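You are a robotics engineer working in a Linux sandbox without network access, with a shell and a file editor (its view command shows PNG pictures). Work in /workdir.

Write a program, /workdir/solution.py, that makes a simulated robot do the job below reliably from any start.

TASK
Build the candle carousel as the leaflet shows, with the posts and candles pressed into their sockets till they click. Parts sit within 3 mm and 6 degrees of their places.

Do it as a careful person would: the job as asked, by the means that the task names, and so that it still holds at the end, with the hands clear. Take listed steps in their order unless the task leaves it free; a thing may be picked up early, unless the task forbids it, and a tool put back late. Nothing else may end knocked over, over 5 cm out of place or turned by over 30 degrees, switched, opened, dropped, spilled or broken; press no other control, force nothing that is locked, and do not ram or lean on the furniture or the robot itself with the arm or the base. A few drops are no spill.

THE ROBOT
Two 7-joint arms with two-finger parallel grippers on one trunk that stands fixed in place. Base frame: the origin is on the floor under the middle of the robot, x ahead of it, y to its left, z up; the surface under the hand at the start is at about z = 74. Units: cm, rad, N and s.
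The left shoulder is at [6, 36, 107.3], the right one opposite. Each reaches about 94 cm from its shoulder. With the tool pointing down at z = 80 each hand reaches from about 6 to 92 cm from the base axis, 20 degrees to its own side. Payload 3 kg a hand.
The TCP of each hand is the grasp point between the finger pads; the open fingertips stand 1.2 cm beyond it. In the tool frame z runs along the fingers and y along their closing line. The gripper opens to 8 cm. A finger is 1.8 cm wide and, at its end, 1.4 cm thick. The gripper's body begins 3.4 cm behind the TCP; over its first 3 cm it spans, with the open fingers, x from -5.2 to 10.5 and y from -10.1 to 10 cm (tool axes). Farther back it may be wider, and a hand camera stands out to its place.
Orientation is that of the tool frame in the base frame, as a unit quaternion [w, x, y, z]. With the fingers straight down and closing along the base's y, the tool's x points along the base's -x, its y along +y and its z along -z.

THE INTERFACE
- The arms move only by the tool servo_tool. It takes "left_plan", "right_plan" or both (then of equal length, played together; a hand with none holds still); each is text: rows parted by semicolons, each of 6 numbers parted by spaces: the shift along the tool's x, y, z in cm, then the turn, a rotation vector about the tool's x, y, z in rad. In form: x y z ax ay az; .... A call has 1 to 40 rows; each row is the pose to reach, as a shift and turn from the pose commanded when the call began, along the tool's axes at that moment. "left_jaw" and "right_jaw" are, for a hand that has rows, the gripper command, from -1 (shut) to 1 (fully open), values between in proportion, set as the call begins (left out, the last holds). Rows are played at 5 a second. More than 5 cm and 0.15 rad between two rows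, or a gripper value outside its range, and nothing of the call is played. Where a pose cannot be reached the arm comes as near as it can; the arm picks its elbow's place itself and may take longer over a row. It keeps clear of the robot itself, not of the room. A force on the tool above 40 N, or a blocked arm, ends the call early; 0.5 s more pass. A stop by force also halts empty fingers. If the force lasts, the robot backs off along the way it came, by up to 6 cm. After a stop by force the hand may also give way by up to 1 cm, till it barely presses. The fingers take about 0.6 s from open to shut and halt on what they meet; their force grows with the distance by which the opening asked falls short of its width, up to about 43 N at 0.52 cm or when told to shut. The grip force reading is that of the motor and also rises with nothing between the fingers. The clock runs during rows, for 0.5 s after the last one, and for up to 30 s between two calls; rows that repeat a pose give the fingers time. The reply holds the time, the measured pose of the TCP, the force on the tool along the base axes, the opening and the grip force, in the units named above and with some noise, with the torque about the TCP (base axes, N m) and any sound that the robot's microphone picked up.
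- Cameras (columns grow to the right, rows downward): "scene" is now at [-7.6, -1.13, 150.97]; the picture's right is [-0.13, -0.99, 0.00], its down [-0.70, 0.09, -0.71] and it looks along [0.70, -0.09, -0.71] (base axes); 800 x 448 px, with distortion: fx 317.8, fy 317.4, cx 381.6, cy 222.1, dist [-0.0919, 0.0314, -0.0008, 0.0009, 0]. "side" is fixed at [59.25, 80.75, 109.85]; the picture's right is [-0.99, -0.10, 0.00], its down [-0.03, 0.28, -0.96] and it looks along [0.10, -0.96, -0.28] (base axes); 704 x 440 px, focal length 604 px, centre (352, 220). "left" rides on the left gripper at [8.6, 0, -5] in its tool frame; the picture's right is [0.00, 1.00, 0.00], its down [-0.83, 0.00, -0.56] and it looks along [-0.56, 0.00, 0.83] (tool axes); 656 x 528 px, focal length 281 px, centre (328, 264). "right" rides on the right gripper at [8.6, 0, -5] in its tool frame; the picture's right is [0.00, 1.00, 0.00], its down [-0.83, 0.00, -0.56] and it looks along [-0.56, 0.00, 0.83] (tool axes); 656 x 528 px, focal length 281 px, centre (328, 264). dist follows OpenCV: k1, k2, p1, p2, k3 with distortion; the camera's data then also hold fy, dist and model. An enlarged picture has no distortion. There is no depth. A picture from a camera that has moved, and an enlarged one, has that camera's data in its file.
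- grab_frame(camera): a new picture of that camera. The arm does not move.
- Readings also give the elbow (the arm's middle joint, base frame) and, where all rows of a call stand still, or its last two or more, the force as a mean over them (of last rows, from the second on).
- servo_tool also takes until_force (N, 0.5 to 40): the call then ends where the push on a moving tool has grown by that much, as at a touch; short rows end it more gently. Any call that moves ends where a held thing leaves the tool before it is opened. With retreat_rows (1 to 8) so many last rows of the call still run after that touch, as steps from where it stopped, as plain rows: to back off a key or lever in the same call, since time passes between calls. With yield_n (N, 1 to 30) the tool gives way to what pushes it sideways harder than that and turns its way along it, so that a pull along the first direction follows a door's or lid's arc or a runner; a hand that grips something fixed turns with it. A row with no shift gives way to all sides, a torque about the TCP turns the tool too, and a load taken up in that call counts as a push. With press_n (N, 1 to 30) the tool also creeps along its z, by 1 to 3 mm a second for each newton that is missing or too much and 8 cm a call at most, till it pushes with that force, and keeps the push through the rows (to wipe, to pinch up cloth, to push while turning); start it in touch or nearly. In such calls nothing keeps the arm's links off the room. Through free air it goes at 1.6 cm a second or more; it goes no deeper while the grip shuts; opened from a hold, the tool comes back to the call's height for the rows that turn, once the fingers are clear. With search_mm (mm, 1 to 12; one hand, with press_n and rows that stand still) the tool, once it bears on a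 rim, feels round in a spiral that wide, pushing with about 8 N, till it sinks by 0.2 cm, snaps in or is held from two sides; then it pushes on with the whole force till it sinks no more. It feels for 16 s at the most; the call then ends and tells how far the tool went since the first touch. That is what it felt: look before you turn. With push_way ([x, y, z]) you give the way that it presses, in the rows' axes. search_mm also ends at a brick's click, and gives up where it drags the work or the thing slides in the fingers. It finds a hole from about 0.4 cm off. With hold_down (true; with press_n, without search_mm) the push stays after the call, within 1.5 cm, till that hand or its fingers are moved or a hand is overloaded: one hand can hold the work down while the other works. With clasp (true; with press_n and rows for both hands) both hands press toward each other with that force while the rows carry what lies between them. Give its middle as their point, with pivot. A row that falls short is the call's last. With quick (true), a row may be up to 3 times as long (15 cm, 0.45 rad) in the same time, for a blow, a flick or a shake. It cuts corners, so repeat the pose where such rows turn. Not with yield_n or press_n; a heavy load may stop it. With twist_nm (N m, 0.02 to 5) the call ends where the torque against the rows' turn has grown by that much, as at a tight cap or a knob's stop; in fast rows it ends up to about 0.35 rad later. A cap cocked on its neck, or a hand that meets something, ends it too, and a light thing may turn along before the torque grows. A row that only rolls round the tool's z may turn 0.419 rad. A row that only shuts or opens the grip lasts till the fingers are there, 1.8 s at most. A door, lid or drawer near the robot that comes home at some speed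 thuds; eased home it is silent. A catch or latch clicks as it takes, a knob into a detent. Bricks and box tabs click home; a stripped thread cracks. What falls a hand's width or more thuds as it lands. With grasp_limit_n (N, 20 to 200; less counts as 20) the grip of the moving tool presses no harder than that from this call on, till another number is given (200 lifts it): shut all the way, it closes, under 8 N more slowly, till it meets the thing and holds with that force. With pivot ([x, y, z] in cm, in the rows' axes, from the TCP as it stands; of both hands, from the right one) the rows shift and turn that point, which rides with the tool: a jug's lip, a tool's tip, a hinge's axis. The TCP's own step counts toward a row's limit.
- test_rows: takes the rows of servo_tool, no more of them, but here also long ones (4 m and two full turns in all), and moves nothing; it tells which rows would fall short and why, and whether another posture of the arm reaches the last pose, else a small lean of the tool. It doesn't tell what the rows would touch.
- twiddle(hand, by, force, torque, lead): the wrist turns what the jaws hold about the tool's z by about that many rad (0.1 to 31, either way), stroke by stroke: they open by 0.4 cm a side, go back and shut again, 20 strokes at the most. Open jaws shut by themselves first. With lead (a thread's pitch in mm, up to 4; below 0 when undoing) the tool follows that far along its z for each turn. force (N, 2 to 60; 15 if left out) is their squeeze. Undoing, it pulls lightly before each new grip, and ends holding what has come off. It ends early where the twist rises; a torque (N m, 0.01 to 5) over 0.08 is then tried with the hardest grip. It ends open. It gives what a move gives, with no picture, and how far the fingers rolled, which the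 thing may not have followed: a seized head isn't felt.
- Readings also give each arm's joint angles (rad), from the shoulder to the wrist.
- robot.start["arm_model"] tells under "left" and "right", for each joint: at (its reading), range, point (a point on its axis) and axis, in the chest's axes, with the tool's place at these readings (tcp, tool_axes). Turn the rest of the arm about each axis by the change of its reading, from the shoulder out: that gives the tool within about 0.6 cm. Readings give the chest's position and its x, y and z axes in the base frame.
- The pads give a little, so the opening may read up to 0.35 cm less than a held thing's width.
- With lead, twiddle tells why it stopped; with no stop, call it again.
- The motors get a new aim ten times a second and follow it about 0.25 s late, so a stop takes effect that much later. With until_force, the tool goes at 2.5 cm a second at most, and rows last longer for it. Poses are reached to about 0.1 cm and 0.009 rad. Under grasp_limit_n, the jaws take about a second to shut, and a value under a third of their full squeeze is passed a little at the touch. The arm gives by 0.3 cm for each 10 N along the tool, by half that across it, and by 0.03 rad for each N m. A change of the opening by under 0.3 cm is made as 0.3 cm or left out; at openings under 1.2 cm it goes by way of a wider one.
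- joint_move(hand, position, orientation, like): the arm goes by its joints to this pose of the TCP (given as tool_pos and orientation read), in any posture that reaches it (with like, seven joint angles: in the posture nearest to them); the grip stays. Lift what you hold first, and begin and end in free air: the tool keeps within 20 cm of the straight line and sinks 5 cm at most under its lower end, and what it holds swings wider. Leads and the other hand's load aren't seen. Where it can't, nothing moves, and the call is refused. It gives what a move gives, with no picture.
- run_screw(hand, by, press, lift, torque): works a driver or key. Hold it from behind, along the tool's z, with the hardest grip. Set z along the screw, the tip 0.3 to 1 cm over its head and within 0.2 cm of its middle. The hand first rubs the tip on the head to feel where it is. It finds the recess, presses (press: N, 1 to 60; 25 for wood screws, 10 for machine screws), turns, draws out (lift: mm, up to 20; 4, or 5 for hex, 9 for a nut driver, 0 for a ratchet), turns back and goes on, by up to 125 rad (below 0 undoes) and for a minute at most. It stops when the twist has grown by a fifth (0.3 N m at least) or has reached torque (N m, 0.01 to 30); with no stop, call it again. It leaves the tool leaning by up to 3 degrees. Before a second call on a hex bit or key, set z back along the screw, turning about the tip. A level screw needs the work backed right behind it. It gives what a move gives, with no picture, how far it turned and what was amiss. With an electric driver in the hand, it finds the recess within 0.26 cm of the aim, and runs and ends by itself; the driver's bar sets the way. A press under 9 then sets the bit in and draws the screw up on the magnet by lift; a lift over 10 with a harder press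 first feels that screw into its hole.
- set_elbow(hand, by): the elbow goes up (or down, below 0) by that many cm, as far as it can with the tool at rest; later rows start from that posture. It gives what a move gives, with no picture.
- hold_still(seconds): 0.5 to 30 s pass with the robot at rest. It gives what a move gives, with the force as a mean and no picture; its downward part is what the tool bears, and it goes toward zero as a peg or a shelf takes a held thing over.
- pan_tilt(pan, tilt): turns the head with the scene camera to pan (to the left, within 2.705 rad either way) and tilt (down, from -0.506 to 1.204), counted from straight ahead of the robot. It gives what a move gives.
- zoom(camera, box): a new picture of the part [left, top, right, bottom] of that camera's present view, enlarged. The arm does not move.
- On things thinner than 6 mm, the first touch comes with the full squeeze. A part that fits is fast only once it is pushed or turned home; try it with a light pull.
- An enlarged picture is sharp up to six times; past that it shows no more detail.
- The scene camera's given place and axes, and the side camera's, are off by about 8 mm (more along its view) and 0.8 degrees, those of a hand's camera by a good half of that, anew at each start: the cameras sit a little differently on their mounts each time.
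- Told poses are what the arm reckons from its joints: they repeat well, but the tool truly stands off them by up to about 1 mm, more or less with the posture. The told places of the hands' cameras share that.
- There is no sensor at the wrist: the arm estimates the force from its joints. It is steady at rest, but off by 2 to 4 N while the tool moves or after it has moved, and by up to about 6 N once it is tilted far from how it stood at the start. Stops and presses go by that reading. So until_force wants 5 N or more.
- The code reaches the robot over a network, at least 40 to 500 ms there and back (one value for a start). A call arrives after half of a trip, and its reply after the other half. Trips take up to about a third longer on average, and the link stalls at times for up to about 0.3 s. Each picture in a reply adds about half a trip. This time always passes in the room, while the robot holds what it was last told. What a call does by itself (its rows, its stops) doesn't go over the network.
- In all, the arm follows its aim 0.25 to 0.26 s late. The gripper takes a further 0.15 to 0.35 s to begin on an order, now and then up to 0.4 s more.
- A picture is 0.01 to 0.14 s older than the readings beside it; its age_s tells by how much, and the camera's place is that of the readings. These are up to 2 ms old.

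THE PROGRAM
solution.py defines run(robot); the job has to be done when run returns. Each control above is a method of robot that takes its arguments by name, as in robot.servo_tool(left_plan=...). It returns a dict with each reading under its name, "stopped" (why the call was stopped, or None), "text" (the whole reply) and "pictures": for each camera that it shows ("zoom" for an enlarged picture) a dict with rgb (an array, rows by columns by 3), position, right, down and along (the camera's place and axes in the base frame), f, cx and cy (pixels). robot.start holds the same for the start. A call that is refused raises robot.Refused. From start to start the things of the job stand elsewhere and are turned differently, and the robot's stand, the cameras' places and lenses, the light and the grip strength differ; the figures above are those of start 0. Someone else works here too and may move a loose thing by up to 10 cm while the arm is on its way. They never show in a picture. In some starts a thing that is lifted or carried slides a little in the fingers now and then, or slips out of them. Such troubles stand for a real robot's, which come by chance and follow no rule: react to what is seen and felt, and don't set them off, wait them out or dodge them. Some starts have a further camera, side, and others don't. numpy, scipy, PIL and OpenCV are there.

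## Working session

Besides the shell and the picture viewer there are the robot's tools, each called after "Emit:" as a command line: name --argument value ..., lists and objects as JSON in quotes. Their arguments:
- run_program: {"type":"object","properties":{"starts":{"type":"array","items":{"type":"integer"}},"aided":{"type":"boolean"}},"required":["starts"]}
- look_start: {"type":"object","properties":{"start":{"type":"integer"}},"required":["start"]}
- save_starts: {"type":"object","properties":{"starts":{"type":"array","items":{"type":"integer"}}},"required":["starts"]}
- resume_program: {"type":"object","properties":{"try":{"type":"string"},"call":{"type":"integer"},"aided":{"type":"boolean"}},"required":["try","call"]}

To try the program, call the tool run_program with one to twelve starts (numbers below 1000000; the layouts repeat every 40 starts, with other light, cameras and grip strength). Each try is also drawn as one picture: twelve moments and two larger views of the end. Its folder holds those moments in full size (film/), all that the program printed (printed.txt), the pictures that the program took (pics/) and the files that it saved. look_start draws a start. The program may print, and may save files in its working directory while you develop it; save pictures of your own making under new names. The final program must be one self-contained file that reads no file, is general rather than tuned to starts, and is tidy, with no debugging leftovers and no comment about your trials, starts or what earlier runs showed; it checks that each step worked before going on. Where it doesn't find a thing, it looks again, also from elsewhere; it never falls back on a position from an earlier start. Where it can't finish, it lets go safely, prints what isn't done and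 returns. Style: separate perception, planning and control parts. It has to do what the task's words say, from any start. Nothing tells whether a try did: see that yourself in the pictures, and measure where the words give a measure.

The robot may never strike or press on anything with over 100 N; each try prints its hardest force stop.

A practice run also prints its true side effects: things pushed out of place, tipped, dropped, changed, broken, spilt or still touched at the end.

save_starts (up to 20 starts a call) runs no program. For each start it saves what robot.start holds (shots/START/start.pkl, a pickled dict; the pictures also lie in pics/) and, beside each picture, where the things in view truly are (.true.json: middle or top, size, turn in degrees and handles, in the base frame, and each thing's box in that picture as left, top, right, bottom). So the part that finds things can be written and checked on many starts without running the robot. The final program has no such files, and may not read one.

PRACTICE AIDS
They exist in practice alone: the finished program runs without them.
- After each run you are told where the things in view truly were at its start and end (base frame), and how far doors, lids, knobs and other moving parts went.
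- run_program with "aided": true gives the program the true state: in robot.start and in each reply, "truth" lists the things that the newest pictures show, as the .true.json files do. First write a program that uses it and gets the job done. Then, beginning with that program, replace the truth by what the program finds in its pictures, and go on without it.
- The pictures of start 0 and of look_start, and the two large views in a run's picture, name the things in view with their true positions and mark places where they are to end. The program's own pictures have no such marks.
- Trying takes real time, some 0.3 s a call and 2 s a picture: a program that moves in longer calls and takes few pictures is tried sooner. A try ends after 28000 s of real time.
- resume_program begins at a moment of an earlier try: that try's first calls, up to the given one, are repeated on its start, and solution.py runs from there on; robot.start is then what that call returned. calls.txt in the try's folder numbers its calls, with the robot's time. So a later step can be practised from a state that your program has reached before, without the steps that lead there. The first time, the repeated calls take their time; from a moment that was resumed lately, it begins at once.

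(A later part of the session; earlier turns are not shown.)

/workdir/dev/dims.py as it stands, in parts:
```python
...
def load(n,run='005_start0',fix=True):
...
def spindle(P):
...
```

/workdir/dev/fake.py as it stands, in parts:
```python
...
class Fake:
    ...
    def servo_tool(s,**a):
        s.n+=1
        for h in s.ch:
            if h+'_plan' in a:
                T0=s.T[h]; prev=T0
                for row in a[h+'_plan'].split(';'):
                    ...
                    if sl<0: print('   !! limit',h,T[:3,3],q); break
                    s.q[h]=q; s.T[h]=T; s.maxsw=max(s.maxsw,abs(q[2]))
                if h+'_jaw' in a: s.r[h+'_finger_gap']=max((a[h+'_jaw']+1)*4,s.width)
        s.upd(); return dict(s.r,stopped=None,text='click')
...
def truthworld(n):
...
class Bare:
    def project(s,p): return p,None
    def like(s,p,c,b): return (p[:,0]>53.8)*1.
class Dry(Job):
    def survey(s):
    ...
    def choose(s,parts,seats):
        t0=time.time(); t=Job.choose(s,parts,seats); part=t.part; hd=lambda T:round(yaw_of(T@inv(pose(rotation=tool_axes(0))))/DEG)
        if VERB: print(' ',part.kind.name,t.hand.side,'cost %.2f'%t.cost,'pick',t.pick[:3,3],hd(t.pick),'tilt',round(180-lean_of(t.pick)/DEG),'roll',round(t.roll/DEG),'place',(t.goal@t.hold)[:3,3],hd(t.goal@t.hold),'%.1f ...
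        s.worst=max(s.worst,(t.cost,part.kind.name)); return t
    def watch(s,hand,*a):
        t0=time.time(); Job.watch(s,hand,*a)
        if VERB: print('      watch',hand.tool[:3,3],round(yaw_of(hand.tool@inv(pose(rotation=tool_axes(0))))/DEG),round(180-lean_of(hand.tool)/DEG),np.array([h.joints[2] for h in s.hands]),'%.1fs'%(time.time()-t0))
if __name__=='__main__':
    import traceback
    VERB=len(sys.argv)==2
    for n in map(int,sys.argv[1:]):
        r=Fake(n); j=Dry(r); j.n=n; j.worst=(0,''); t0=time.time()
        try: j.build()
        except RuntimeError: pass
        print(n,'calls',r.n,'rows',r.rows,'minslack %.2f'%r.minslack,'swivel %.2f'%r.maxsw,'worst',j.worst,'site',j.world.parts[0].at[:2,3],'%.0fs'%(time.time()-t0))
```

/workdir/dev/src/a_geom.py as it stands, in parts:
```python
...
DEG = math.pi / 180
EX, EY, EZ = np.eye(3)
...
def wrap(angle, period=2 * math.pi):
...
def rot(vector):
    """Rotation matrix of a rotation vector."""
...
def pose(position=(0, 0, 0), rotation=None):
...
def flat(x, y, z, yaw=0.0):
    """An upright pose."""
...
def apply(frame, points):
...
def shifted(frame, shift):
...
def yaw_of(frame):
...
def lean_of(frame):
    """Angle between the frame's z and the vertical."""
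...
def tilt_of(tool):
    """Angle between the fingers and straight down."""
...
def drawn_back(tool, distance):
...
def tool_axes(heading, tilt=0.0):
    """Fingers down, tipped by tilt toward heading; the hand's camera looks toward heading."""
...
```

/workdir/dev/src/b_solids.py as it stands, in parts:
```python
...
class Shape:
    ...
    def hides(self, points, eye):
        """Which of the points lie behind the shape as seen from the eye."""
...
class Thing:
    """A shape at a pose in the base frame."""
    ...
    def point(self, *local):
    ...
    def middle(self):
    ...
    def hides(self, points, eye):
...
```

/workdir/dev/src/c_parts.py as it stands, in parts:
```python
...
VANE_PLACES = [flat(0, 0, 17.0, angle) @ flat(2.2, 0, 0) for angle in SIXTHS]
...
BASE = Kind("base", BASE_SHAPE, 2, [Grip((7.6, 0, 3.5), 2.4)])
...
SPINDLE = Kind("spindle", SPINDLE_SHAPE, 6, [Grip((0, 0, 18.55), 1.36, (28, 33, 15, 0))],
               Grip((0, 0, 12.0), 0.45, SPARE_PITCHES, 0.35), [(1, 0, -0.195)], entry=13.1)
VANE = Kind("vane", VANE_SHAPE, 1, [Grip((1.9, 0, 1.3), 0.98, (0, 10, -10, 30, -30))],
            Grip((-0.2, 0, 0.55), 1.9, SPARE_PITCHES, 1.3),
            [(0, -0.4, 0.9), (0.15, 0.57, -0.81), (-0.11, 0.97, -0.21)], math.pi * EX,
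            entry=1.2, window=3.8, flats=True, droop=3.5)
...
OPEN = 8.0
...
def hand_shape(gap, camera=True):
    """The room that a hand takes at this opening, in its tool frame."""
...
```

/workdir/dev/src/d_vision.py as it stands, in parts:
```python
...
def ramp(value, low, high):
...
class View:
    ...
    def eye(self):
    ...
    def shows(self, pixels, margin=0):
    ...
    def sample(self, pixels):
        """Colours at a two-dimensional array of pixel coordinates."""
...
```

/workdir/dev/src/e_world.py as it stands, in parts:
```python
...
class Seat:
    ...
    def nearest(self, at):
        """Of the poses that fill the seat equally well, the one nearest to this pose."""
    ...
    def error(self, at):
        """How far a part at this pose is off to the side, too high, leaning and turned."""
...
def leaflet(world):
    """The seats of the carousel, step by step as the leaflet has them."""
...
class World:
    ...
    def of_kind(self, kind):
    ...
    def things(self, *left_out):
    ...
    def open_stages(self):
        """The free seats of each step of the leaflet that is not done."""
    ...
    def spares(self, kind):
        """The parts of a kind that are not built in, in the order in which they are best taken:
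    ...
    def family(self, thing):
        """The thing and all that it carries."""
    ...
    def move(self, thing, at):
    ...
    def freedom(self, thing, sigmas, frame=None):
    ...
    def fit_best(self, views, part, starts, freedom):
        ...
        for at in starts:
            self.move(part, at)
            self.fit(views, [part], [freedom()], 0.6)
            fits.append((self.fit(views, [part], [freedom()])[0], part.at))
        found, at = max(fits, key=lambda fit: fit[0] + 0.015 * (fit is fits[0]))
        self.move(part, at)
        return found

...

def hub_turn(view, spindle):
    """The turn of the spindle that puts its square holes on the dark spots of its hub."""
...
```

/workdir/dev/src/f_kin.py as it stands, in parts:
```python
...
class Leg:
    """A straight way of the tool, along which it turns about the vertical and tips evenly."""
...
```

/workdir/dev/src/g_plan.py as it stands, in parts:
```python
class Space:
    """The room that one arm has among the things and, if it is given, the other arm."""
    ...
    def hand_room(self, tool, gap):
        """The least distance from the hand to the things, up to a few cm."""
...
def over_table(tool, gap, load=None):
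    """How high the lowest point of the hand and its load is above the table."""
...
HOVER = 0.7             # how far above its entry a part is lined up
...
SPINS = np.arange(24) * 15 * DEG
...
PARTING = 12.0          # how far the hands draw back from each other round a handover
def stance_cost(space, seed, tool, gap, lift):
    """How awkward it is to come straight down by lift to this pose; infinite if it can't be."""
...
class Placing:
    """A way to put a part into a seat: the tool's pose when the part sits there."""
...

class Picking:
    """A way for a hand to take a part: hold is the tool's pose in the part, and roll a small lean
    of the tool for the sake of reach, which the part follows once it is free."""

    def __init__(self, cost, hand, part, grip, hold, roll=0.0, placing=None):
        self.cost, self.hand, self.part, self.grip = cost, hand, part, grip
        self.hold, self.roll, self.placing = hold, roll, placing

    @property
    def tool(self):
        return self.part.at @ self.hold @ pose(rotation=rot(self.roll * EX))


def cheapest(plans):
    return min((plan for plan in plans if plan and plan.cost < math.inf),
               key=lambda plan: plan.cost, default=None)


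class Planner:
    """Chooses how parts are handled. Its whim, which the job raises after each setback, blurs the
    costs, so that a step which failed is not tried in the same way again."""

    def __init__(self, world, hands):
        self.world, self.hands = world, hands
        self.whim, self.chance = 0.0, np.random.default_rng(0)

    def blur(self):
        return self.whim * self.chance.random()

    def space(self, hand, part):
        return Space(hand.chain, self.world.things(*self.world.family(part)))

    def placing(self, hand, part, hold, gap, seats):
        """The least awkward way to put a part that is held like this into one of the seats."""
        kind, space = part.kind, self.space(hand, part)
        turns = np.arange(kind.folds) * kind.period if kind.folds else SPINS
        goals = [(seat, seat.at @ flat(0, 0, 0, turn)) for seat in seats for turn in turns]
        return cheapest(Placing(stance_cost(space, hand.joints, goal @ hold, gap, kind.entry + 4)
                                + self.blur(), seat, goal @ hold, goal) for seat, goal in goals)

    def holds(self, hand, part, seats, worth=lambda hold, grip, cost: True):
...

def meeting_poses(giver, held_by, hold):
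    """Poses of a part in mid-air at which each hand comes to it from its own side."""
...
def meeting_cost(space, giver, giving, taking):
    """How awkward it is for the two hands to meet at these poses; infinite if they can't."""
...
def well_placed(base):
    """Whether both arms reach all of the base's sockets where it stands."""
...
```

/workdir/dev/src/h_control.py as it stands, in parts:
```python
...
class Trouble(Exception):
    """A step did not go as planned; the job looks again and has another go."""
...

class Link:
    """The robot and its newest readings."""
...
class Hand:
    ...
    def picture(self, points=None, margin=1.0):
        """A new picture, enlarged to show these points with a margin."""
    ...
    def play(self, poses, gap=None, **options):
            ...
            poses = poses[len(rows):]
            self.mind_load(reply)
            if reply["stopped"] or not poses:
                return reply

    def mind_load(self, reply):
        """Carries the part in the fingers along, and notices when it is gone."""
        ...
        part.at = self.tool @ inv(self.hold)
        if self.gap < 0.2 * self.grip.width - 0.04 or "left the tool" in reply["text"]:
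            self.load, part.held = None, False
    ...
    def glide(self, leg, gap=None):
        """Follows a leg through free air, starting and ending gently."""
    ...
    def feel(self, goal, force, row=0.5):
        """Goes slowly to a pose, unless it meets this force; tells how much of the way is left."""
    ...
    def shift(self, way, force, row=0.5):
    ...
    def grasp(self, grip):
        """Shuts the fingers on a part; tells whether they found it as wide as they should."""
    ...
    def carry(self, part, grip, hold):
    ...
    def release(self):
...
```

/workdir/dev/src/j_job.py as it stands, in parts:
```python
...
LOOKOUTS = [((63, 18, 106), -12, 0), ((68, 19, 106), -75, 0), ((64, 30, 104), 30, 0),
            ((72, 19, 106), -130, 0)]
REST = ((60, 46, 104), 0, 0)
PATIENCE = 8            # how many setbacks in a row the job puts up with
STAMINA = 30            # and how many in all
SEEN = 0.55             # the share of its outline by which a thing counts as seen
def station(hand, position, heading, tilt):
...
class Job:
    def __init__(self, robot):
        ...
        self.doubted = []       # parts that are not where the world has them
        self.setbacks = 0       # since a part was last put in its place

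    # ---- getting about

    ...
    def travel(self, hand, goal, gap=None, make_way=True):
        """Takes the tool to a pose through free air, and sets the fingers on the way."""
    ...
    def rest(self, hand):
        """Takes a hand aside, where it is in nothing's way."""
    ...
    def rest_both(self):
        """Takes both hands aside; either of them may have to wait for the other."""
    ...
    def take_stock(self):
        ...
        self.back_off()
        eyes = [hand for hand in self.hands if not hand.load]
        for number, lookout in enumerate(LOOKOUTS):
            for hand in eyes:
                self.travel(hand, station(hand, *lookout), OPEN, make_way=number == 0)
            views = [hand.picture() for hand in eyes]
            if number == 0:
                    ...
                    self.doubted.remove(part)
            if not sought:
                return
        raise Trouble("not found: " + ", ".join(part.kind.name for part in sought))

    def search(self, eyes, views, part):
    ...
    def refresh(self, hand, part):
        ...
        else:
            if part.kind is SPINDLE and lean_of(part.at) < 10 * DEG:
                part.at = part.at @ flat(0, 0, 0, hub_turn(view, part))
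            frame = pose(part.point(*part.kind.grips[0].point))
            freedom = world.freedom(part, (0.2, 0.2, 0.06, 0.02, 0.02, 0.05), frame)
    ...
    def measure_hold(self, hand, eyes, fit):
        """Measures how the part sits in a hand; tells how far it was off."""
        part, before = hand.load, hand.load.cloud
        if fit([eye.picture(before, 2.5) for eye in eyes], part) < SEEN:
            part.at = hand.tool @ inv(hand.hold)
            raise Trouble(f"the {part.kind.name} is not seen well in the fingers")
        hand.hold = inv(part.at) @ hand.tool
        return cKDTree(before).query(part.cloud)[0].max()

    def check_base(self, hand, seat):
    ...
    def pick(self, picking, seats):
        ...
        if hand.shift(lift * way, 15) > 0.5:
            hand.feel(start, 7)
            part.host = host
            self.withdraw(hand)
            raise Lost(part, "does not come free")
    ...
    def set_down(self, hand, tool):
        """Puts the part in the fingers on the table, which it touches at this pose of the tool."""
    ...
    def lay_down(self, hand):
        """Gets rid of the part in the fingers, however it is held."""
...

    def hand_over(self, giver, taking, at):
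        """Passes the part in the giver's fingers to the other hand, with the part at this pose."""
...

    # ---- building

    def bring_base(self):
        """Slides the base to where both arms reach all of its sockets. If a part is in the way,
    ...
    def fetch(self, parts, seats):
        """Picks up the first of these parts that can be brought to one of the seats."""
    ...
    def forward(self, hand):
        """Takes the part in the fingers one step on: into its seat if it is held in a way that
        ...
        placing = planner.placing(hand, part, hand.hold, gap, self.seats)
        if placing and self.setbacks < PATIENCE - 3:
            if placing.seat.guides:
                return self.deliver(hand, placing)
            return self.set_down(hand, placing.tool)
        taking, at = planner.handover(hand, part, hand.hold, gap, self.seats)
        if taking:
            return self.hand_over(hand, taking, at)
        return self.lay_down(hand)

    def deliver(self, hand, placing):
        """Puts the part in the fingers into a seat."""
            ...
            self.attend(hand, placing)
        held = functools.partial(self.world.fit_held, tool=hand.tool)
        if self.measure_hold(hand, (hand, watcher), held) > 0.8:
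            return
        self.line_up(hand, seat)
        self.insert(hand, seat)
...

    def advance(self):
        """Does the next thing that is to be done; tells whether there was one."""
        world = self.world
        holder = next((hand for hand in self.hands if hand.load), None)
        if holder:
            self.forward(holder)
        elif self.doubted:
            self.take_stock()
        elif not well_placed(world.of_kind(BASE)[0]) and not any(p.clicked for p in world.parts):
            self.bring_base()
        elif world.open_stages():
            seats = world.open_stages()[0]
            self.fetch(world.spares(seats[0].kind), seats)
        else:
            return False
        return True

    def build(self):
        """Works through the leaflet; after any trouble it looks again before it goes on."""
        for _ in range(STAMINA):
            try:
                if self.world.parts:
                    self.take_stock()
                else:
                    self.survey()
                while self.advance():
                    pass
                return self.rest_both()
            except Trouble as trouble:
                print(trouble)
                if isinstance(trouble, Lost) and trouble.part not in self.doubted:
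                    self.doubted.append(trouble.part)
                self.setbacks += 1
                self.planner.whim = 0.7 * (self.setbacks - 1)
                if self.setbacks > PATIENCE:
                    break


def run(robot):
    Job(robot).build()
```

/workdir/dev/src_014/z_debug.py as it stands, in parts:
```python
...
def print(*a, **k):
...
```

```bash
cd /workdir/dev; python3 - <<'E'
p='src/g_plan.py'; s=open(p).read()
a=s.index("class Picking:"); b=s.index("def meeting_poses(")
s=s[:a]+'''class Picking:
    """A way for a hand to take a part: hold is the tool's pose in the part, and roll a small lean
    of the tool for the sake of reach, which the part follows once it is free."""

    def __init__(self, cost, hand, part, grip, hold, roll=0.0):
        self.cost, self.hand, self.part, self.grip = cost, hand, part, grip
        self.hold, self.roll = hold, roll
        self.placing = None    # how it goes on, if the hand can place the part from this hold
        self.meeting = None    # the part's pose in the air, if it is taken from the other hand

    @property
    def tool(self):
        return self.part.at @ self.hold @ pose(rotation=rot(self.roll * EX))


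def cheapest(plans):
    return min((plan for plan in plans if plan and plan.cost < math.inf),
               key=lambda plan: plan.cost, default=None)


def proper_holds(hand, part):
    """The ways for a hand to hold a part so that it can be put in its place, the usual first."""
    kind, itself = part.kind, Space(None, [Thing(part.shape, np.eye(4))])
    choices = [(grip, pitch) for grip in kind.grips for pitch in grip.pitches]
    for rank, (grip, pitch) in enumerate(choices):
        for spin in (0, math.pi) if kind.flats else SPINS:
            hold = pose(grip.point, tool_axes(spin, pitch))
            blind = kind is VANE and spin > 0    # the hand's camera does not see the peg
            if itself.hand_room(hold, grip.opening) > 0.05:
                yield Picking(0.4 * rank + 1.5 * blind, hand, part, grip, hold)


class Planner:
    """Chooses how parts are handled. Its whim, which the job raises after each setback, blurs the
    costs, so that a step which failed is not tried in the same way again."""

    def __init__(self, world, hands):
        self.world, self.hands = world, hands
        self.whim, self.chance = 0.0, np.random.default_rng(0)

    def blur(self):
        return self.whim * self.chance.random()

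    def space(self, hand, part):
        return Space(hand.chain, self.world.things(*self.world.family(part)))

    def placing(self, hand, part, hold, gap, seats):
        """The least awkward way to put a part that is held like this into one of the seats."""
        kind, space = part.kind, self.space(hand, part)
        turns = np.arange(kind.folds) * kind.period if kind.folds else SPINS
        goals = [(seat, seat.at @ flat(0, 0, 0, turn)) for seat in seats for turn in turns]
        return cheapest(Placing(stance_cost(space, hand.joints, goal @ hold, gap, kind.entry + 4)
                                + self.blur(), seat, goal @ hold, goal) for seat, goal in goals)

    def with_placing(self, pickings, seats):
        """The cheapest of the pickings once the placing is counted in, or None."""
        best, placings = None, {}
        for plan in sorted(pickings, key=lambda plan: plan.cost):
            if plan.cost >= (best.cost if best else math.inf):
                break
            kind, (x, y) = plan.part.kind, plan.hold[:2, 1]
            spin = wrap(math.atan2(y, x) + 0.01, kind.period) if kind.folds else 0.0
            alike = (plan.hand, plan.grip, round(plan.hold[2, 0], 2), round(spin, 2))
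            if alike not in placings:
                placings[alike] = self.placing(plan.hand, plan.part, plan.hold,
                                               plan.grip.opening, seats)
            plan.placing = placings[alike]
            plan.cost += plan.placing.cost if plan.placing else math.inf
            best = cheapest([best, plan])
        return best

    def picking(self, part, seats):
        """The least awkward way to take a part straight to one of the seats, or None."""
        plans, rolls = [], (0, -4 * DEG, 4 * DEG) if part.kind.flats and part.host else (0,)
        for hand in self.hands:
            space, crossing = self.space(hand, part), -0.03 * hand.sign * part.middle[1]
            for usual, roll in itertools.product(proper_holds(hand, part), rolls):
                plan = Picking(usual.cost, hand, part, usual.grip, usual.hold, roll)
                plan.cost += (stance_cost(space, hand.joints, plan.tool, plan.grip.opening, 6)
                              + 4 * abs(roll) + crossing + self.blur())
                plans.append(plan)
        return self.with_placing(plans, seats)

    def rescue(self, part, seats):
        """A way to pick up a fallen part so that the other hand can take it over, or None."""
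        grip, plans, best = part.kind.spare, [], None
        if not grip:
            return None
        heading = math.atan2(*(part.at[:2, :3] @ part.kind.long_axis)[::-1])
        for hand in self.hands:
            space = self.space(hand, part)
            for (rank, pitch), way in itertools.product(enumerate(grip.pitches), (0, math.pi)):
                tool = pose(part.point(*grip.point) + 0.8 * EZ, tool_axes(heading + way, pitch))
                tool = shifted(tool, np.clip(0.12 - over_table(tool, grip.opening), 0, 0.3) * EZ)
                if Space(None, [part]).hand_room(tool, grip.opening) > 0.05:
                    cost = stance_cost(space, hand.joints, tool, grip.opening, 6) + self.blur()
                    plans.append(Picking(cost + 0.15 * rank, hand, part, grip, inv(part.at) @ tool))
        for plan in sorted(plans, key=lambda plan: plan.cost):
            if plan.cost + 2 >= (best.cost if best else math.inf):
                break
            taking = self.handover(plan.hand, part, plan.hold, grip.opening, seats)
            plan.cost += taking.cost - taking.placing.cost if taking else math.inf
            best = cheapest([best, plan])
        return best

    def handover(self, giver, part, held_by, gap, seats):
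        """How the other hand can take over a part that the giver holds like this, or None."""
        body, plans = Space(None, [Thing(hand_shape(round(gap, 1)), held_by)]), []
        for plan in proper_holds(giver.other, part):
            coming = [drawn_back(plan.hold, way) for way in (0, 2, 4, 8)]
            going = [shifted(plan.hold, way * held_by[:3, 2]) for way in (2, 4, 8)]
            room = min(body.hand_room(tool, plan.grip.opening) for tool in coming + going)
            if room > 0.2:
                plan.cost += 2 * max(0, 2 - room) + self.blur()
                plans.append(plan)
        space, plans = self.space(giver, part), sorted(plans, key=lambda plan: plan.cost)[:6]
        for plan in plans:
            cost, plan.meeting = min(((meeting_cost(space, giver, at @ held_by, at @ plan.hold), at)
                                      for at in meeting_poses(giver, held_by, plan.hold)),
                                     key=lambda option: option[0] + self.blur())
            plan.cost += cost
        return self.with_placing(plans, seats)


'''+s[b:]
open(p,'w').write(s)

p='src/h_control.py'; s=open(p).read()
s=s.replace('''class Link:''','''class Askew(Trouble):
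    """A part sits otherwise in the fingers than was thought, so the step is planned anew."""


class Link:''')
s=s.replace('''            self.mind_load(reply)
''','''            self.mind_load("left the tool" in reply["text"])
            self.other.mind_load(False)
''')
s=s.replace("def mind_load(self, reply):","def mind_load(self, gone):")
s=s.replace('''if self.gap < 0.2 * self.grip.width - 0.04 or "left the tool" in reply["text"]:''','''if gone or self.gap < 0.2 * self.grip.width:''')
open(p,'w').write(s)

p='src/e_world.py'; s=open(p).read()
a=s.index("def hub_turn(")
s=s[:a]+'''def find_holes(views, spindle):
    """Turns the spindle so that its square holes lie on the dark spots of its hub."""
    turns = np.arange(-30, 30, 2) * DEG
    spots = np.array([[apply(spindle.at @ flat(0, 0, 0, turn), place[:3, 3])
                       for place in VANE_PLACES] for turn in turns])
    dark = np.zeros(len(turns))
    for view in views:
        pixels = view.project(spots)[0]
        hidden = ~view.shows(pixels)
        for blocker in (spindle, *view.blockers):
            above = spots.reshape(-1, 3) + 0.1 * spindle.at[:3, 2]
            hidden |= blocker.hides(above, view.eye).reshape(hidden.shape)
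        if not hidden.all():
            light = view.sample(pixels).mean(2)
            dark += np.where(hidden, 0, ramp(-light / np.median(light[~hidden]), -0.8, -0.3)).sum(1)
    if dark.max() > 1:
        turn = turns[sum(np.roll(dark, step) for step in range(-2, 3)).argmax()]
        spindle.at = spindle.at @ flat(0, 0, 0, turn)


'''
s=s.replace('''            self.move(part, at)
            self.fit(views, [part], [freedom()], 0.6)
''','''            self.move(part, at)
            self.fit(views, [part], [freedom()], 0.6)
            if part.kind is SPINDLE:
                find_holes(views, part)
''')
open(p,'w').write(s)

p='src/j_job.py'; s=open(p).read()
s=s.replace('''STAMINA = 30            # and how many in all''','''MOST_STEPS = 150''')
s=s.replace('''        self.setbacks = 0       # since a part was last put in its place
''','''        self.setbacks = 0       # since a part was last put in its place
        self.wary = False       # whether things may have changed unseen
''')
s=s.replace('''        eyes = [hand for hand in self.hands if not hand.load]
        for number, lookout in enumerate(LOOKOUTS):
            for hand in eyes:
                self.travel(hand, station(hand, *lookout), OPEN, make_way=number == 0)
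''','''        eyes = [hand for hand in self.hands if not hand.load]
        for number, lookout in enumerate(LOOKOUTS):
            for hand in sorted(eyes, key=lambda hand: hand.sign * hand.tool[1, 3]):
                self.travel(hand, station(hand, *lookout), OPEN)
''')
s=s.replace('''            if not sought:
                return
''','''            if not sought:
                self.wary = False
                return
''')
s=s.replace('''            if part.kind is SPINDLE and lean_of(part.at) < 10 * DEG:
                part.at = part.at @ flat(0, 0, 0, hub_turn(view, part))
''','''            if part.kind is SPINDLE and lean_of(part.at) < 10 * DEG:
                find_holes([view], part)
''')
s=s.replace('''        """Measures how the part sits in a hand; tells how far it was off."""
        part, before = hand.load, hand.load.cloud
        if fit([eye.picture(before, 2.5) for eye in eyes], part) < SEEN:
            part.at = hand.tool @ inv(hand.hold)
            raise Trouble(f"the {part.kind.name} is not seen well in the fingers")
        hand.hold = inv(part.at) @ hand.tool
        return cKDTree(before).query(part.cloud)[0].max()
''','''        """Measures how the part sits in a hand; tells how far it has spun about its own z."""
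        part, before = hand.load, Thing(hand.load.shape, hand.load.at)
        if fit([eye.picture(part.cloud, 2.5) for eye in eyes], part) < SEEN:
            part.at = before.at
            raise Trouble(f"the {part.kind.name} is not seen well in the fingers")
        hand.hold = inv(part.at) @ hand.tool
        if cKDTree(before.cloud).query(part.cloud)[0].max() > 0.8:
            raise Askew(f"the {part.kind.name} has shifted in the fingers")
        return yaw_of(inv(before.at) @ part.at)
''')
s=s.replace('''            hand.feel(start, 7)
            part.host = host
''','''            hand.feel(start, 7)
            part.host, part.clicked = host, part.kind.clicks
''')
a=s.index("    def hand_over("); b=s.index("    # ---- building")
s=s[:a]+'''    def hand_over(self, giver, taking):
        """Passes the part in the giver's fingers to the other hand."""
        taker, part, grip = giver.other, giver.load, taking.grip
        self.travel(giver, taking.meeting @ giver.hold)
        self.travel(taker, drawn_back(taking.tool, PARTING), grip.opening, make_way=False)
        for fit, distance in ((self.world.fit_anywhere, 5), (self.world.fit_closely, 2.5)):
            spin = self.measure_hold(giver, (taker, giver), fit)
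            if not part.kind.flats:
                taking.hold = flat(0, 0, 0, -spin) @ taking.hold
            taker.feel(drawn_back(taking.tool, distance), 8, row=1.0)
        if taker.feel(taking.tool, 8) > 0.3 or not taker.grasp(grip):
            taker.feel(drawn_back(taker.aim, PARTING), 15, row=1.0)
            raise Trouble(f"the {part.kind.name} could not be taken over")
        giver.release()
        taker.carry(part, grip, taking.hold)
        giver.feel(drawn_back(giver.aim, PARTING), 15, row=1.0)
        self.rest(giver)

'''+s[b:]
s=s.replace('''        if placing and self.setbacks < PATIENCE - 3:
            if placing.seat.guides:
                return self.deliver(hand, placing)
            return self.set_down(hand, placing.tool)
        taking, at = planner.handover(hand, part, hand.hold, gap, self.seats)
        if taking:
            return self.hand_over(hand, taking, at)
        return self.lay_down(hand)
''','''        if placing and placing.seat.guides:
            self.deliver(hand, placing)
        elif placing:
            self.set_down(hand, placing.tool)
        elif taking := planner.handover(hand, part, hand.hold, gap, self.seats):
            self.hand_over(hand, taking)
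        else:
            self.lay_down(hand)
''')
s=s.replace('''        held = functools.partial(self.world.fit_held, tool=hand.tool)
        if self.measure_hold(hand, (hand, watcher), held) > 0.8:
            return
''','''        held = functools.partial(self.world.fit_held, tool=hand.tool)
        self.measure_hold(hand, (hand, watcher), held)
''')
a=s.index("    def advance(self):"); b=s.index("def run(robot):")
s=s[:a]+'''    def advance(self):
        """Does the next thing that is to be done; tells whether there was one."""
        world = self.world
        holder = next((hand for hand in self.hands if hand.load), None)
        if not world.parts:
            self.survey()
        elif self.wary or self.doubted and not holder:
            self.take_stock()
        elif holder:
            self.forward(holder)
        elif not well_placed(world.of_kind(BASE)[0]) and not any(p.clicked for p in world.parts):
            self.bring_base()
        elif world.open_stages():
            seats = world.open_stages()[0]
            self.fetch(world.spares(seats[0].kind), seats)
        else:
            return False
        return True

    def build(self):
        """Works through the leaflet; after any trouble it looks again before it goes on."""
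        for _ in range(MOST_STEPS):
            try:
                if self.setbacks > PATIENCE or not self.advance():
                    break
            except Trouble as trouble:
                print(trouble)
                self.wary = not isinstance(trouble, Askew)
                if isinstance(trouble, Lost) and trouble.part not in self.doubted:
                    self.doubted.append(trouble.part)
                self.planner.whim = 0.7 * max(0, self.setbacks - 1)
                self.setbacks += 1
        self.rest_both()


'''+s[b:]
open(p,'w').write(s)

p='fake.py'; s=open(p).read()
a=s.index("class Dry(Job):"); b=s.index("if __name__")
s=s[:a]+'''hd=lambda T:round(yaw_of(T@inv(pose(rotation=tool_axes(0))))/DEG)
class Dry(Job):
    def survey(s):
        s.world=s.planner.world=truthworld(s.n); s.overviews=[Bare()]; s.world.stages=leaflet(s.world)
        for h in s.hands: h.glide(Leg(h.tool,station(h,*REST)),OPEN)
    def refresh(s,hand,part): return 0
    def take_stock(s): raise RuntimeError('trouble')
    def check_base(s,*a): pass
    def measure_hold(s,*a): return 0
    def line_up(s,hand,seat): hand.feel(seat.nearest(hand.load.at)@flat(0,0,seat.kind.entry+HOVER)@hand.hold,7)
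    def insert(s,hand,seat): hand.shift(-seat.error(hand.load.at)[1]*EZ,7); hand.load.clicked=seat.kind.clicks
    def check_seated(s,*a): pass
    def take_hold(s,t):
        s.hands[0].link.robot.width=t.grip.width-.1
        if VERB: print(' ',t.part.kind.name,t.hand.side,'cost %.2f'%t.cost,'pick',t.tool[:3,3],hd(t.tool),'tilt',round(tilt_of(t.tool)/DEG),'roll',round(t.roll/DEG),*(('place',t.placing.tool[:3,3],hd(t.placing.tool)) if t.placing else ()),'%.1fs'%(time.time()-s.t0))
        s.worst=max(s.worst,(round(float(t.cost),2),t.part.kind.name)); Job.take_hold(s,t)
    def hand_over(s,g,t):
        s.hands[0].link.robot.width=t.grip.width-.1
        if VERB: print('    handover cost %.2f'%t.cost,'giver',(t.meeting@g.hold)[:3,3],(t.meeting@g.hold)[:3,2],'taker',(t.meeting@t.hold)[:3,2],'pitch',round(tilt_of(t.hold)/DEG),'%.1fs'%(time.time()-s.t0))
        Job.hand_over(s,g,t)
    t0=time.time()
'''+s[b:]
s=s.replace("s.r[h+'_finger_gap']=max((a[h+'_jaw']+1)*4,s.width)","s.r[h+'_finger_gap']=(a[h+'_jaw']+1)*4 or s.width")
open(p,'w').write(s)
E
./mk.sh; (timeout 550 python3 fake.py 7 2>&1 | tail -30) & (timeout 550 python3 fake.py 0 10 2>&1 | tail -20) ; wait
```

```text
2387 /workdir/solution.py
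  crossbar left cost 0.37 pick [59.7  -5.7  75.45] -97 tilt 0 roll 0 place [62.   40.   75.45] -90 0.6s
  base right cost 0.19 pick [ 77.16 -15.07  77.5 ] 46 tilt 0 roll 0 1.6s
  turntable left cost -0.12 pick [65.7 18.6 76.6] -70 tilt 0 roll 0 place [65.   -2.   79.05] -50 3.3s
  tree left cost -0.35 pick [76.9 15.  78.1] -31 tilt 0 roll 0 place [62.88 -5.03 81.25] -110 7.3s
  tree left cost 2.54 pick [83.2 26.2 79.5] -8 tilt 10 roll 0 place [67.12  1.03 82.65] -50 10.8s
  post left cost -0.69 pick [89.  24.7 87.2] -45 tilt 25 roll 0 place [71.23 -6.36 88.38] -50 13.1s
  post left cost -0.01 pick [89.  19.3 87.2] -60 tilt 32 roll 0 place [58.77  2.36 88.38] -50 15.8s
  candle left cost -0.53 pick [70.25 32.   79.7 ] -30 tilt 12 roll 0 place [65.09  6.85 80.88] -80 19.0s
  candle left cost -0.53 pick [75.75 32.   79.7 ] 0 tilt 12 roll 0 place [56.72 -5.11 80.88] 10 22.2s
  candle left cost -0.45 pick [81.25 32.   79.7 ] 0 tilt 12 roll 0 place [73.28  1.11 80.88] -140 28.8s
  candle left cost 0.09 pick [86.75 32.   79.7 ] -30 tilt 12 roll 0 place [ 64.91 -10.85  80.88] 25 31.3s
  crossbar left cost -1.04 pick [62.   40.   75.45] -90 tilt 0 roll 0 place [65.   -2.   90.93] -35 33.8s
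  spindle left cost -0.34 pick [89.  12.4 93.3] -30 tilt 28 roll 0 place [65.  -2.  96.3] -35 35.5s
  vane right cost 4.73 pick [ 86.   -31.52  78.76] 90 tilt 7 roll 0 place [68.72 -0.27 96.05] 25 36.6s
  vane right cost 2.94 pick [ 81.6  -35.48  78.76] -90 tilt 4 roll 0 place [65.36  2.09 96.05] 85 38.4s
  vane right cost 3.19 pick [ 77.2  -31.52  78.76] 90 tilt 4 roll 0 place [61.64  0.35 96.05] 145 40.8s
  vane right cost 2.47 pick [ 72.8  -35.48  78.76] -90 tilt 4 roll 0 place [68.36 -4.35 96.05] -35 43.1s
  vane right cost 3.32 pick [ 68.4  -31.52  78.76] 90 tilt 4 roll 0 place [61.28 -3.73 96.05] -155 44.7s
  vane right cost 3.85 pick [ 64.   -35.48  78.76] 90 tilt 4 roll 0 place [64.64 -6.08 96.05] 85 47.1s
7 calls 270 rows 1793 minslack 0.07 swivel 0.83 worst (4.73, 'vane') site [65. -2.] 48s
0 calls 272 rows 1838 minslack 0.15 swivel 0.89 worst (4.73, 'vane') site [65. -2.] 49s
10 calls 273 rows 1798 minslack 0.07 swivel 0.83 worst (4.72, 'vane') site [65. -5.] 51s
```

```bash
cd /workdir; ls; ls dev dev/src; wc -l dev/src/*; cat dev/mk.sh
```

```text
__pycache__
dev
pics
runs
shots
solution.py
start0
view
dev:
col.py
d1.py
d2.py
d3.py
d4.py
d5.py
d6.py
dims.py
e1.py
e2.py
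e3.py
e4.py
fake.py
fix0.pkl
lg.sh
lib0.py
lib1.py
m.py
mk.sh
mont.py
off.py
sol_013.py
src
src_014
sum.py
t1.py
t2.py

dev/src:
a_geom.py
b_solids.py
c_parts.py
d_vision.py
e_world.py
f_kin.py
g_plan.py
h_control.py
j_job.py
z_debug.py
    99 dev/src/a_geom.py
   217 dev/src/b_solids.py
   194 dev/src/c_parts.py
   377 dev/src/d_vision.py
   312 dev/src/e_world.py
    94 dev/src/f_kin.py
   390 dev/src/g_plan.py
   187 dev/src/h_control.py
   445 dev/src/j_job.py
    72 dev/src/z_debug.py
  2387 total
#!/bin/bash
cd /workdir/dev/src
cat a_geom.py b_solids.py c_parts.py d_vision.py e_world.py f_kin.py g_plan.py h_control.py j_job.py > /workdir/solution.py
[ "$1" = final ] || cat z_debug.py >> /workdir/solution.py
python3 -m py_compile /workdir/solution.py && wc -l /workdir/solution.py
```

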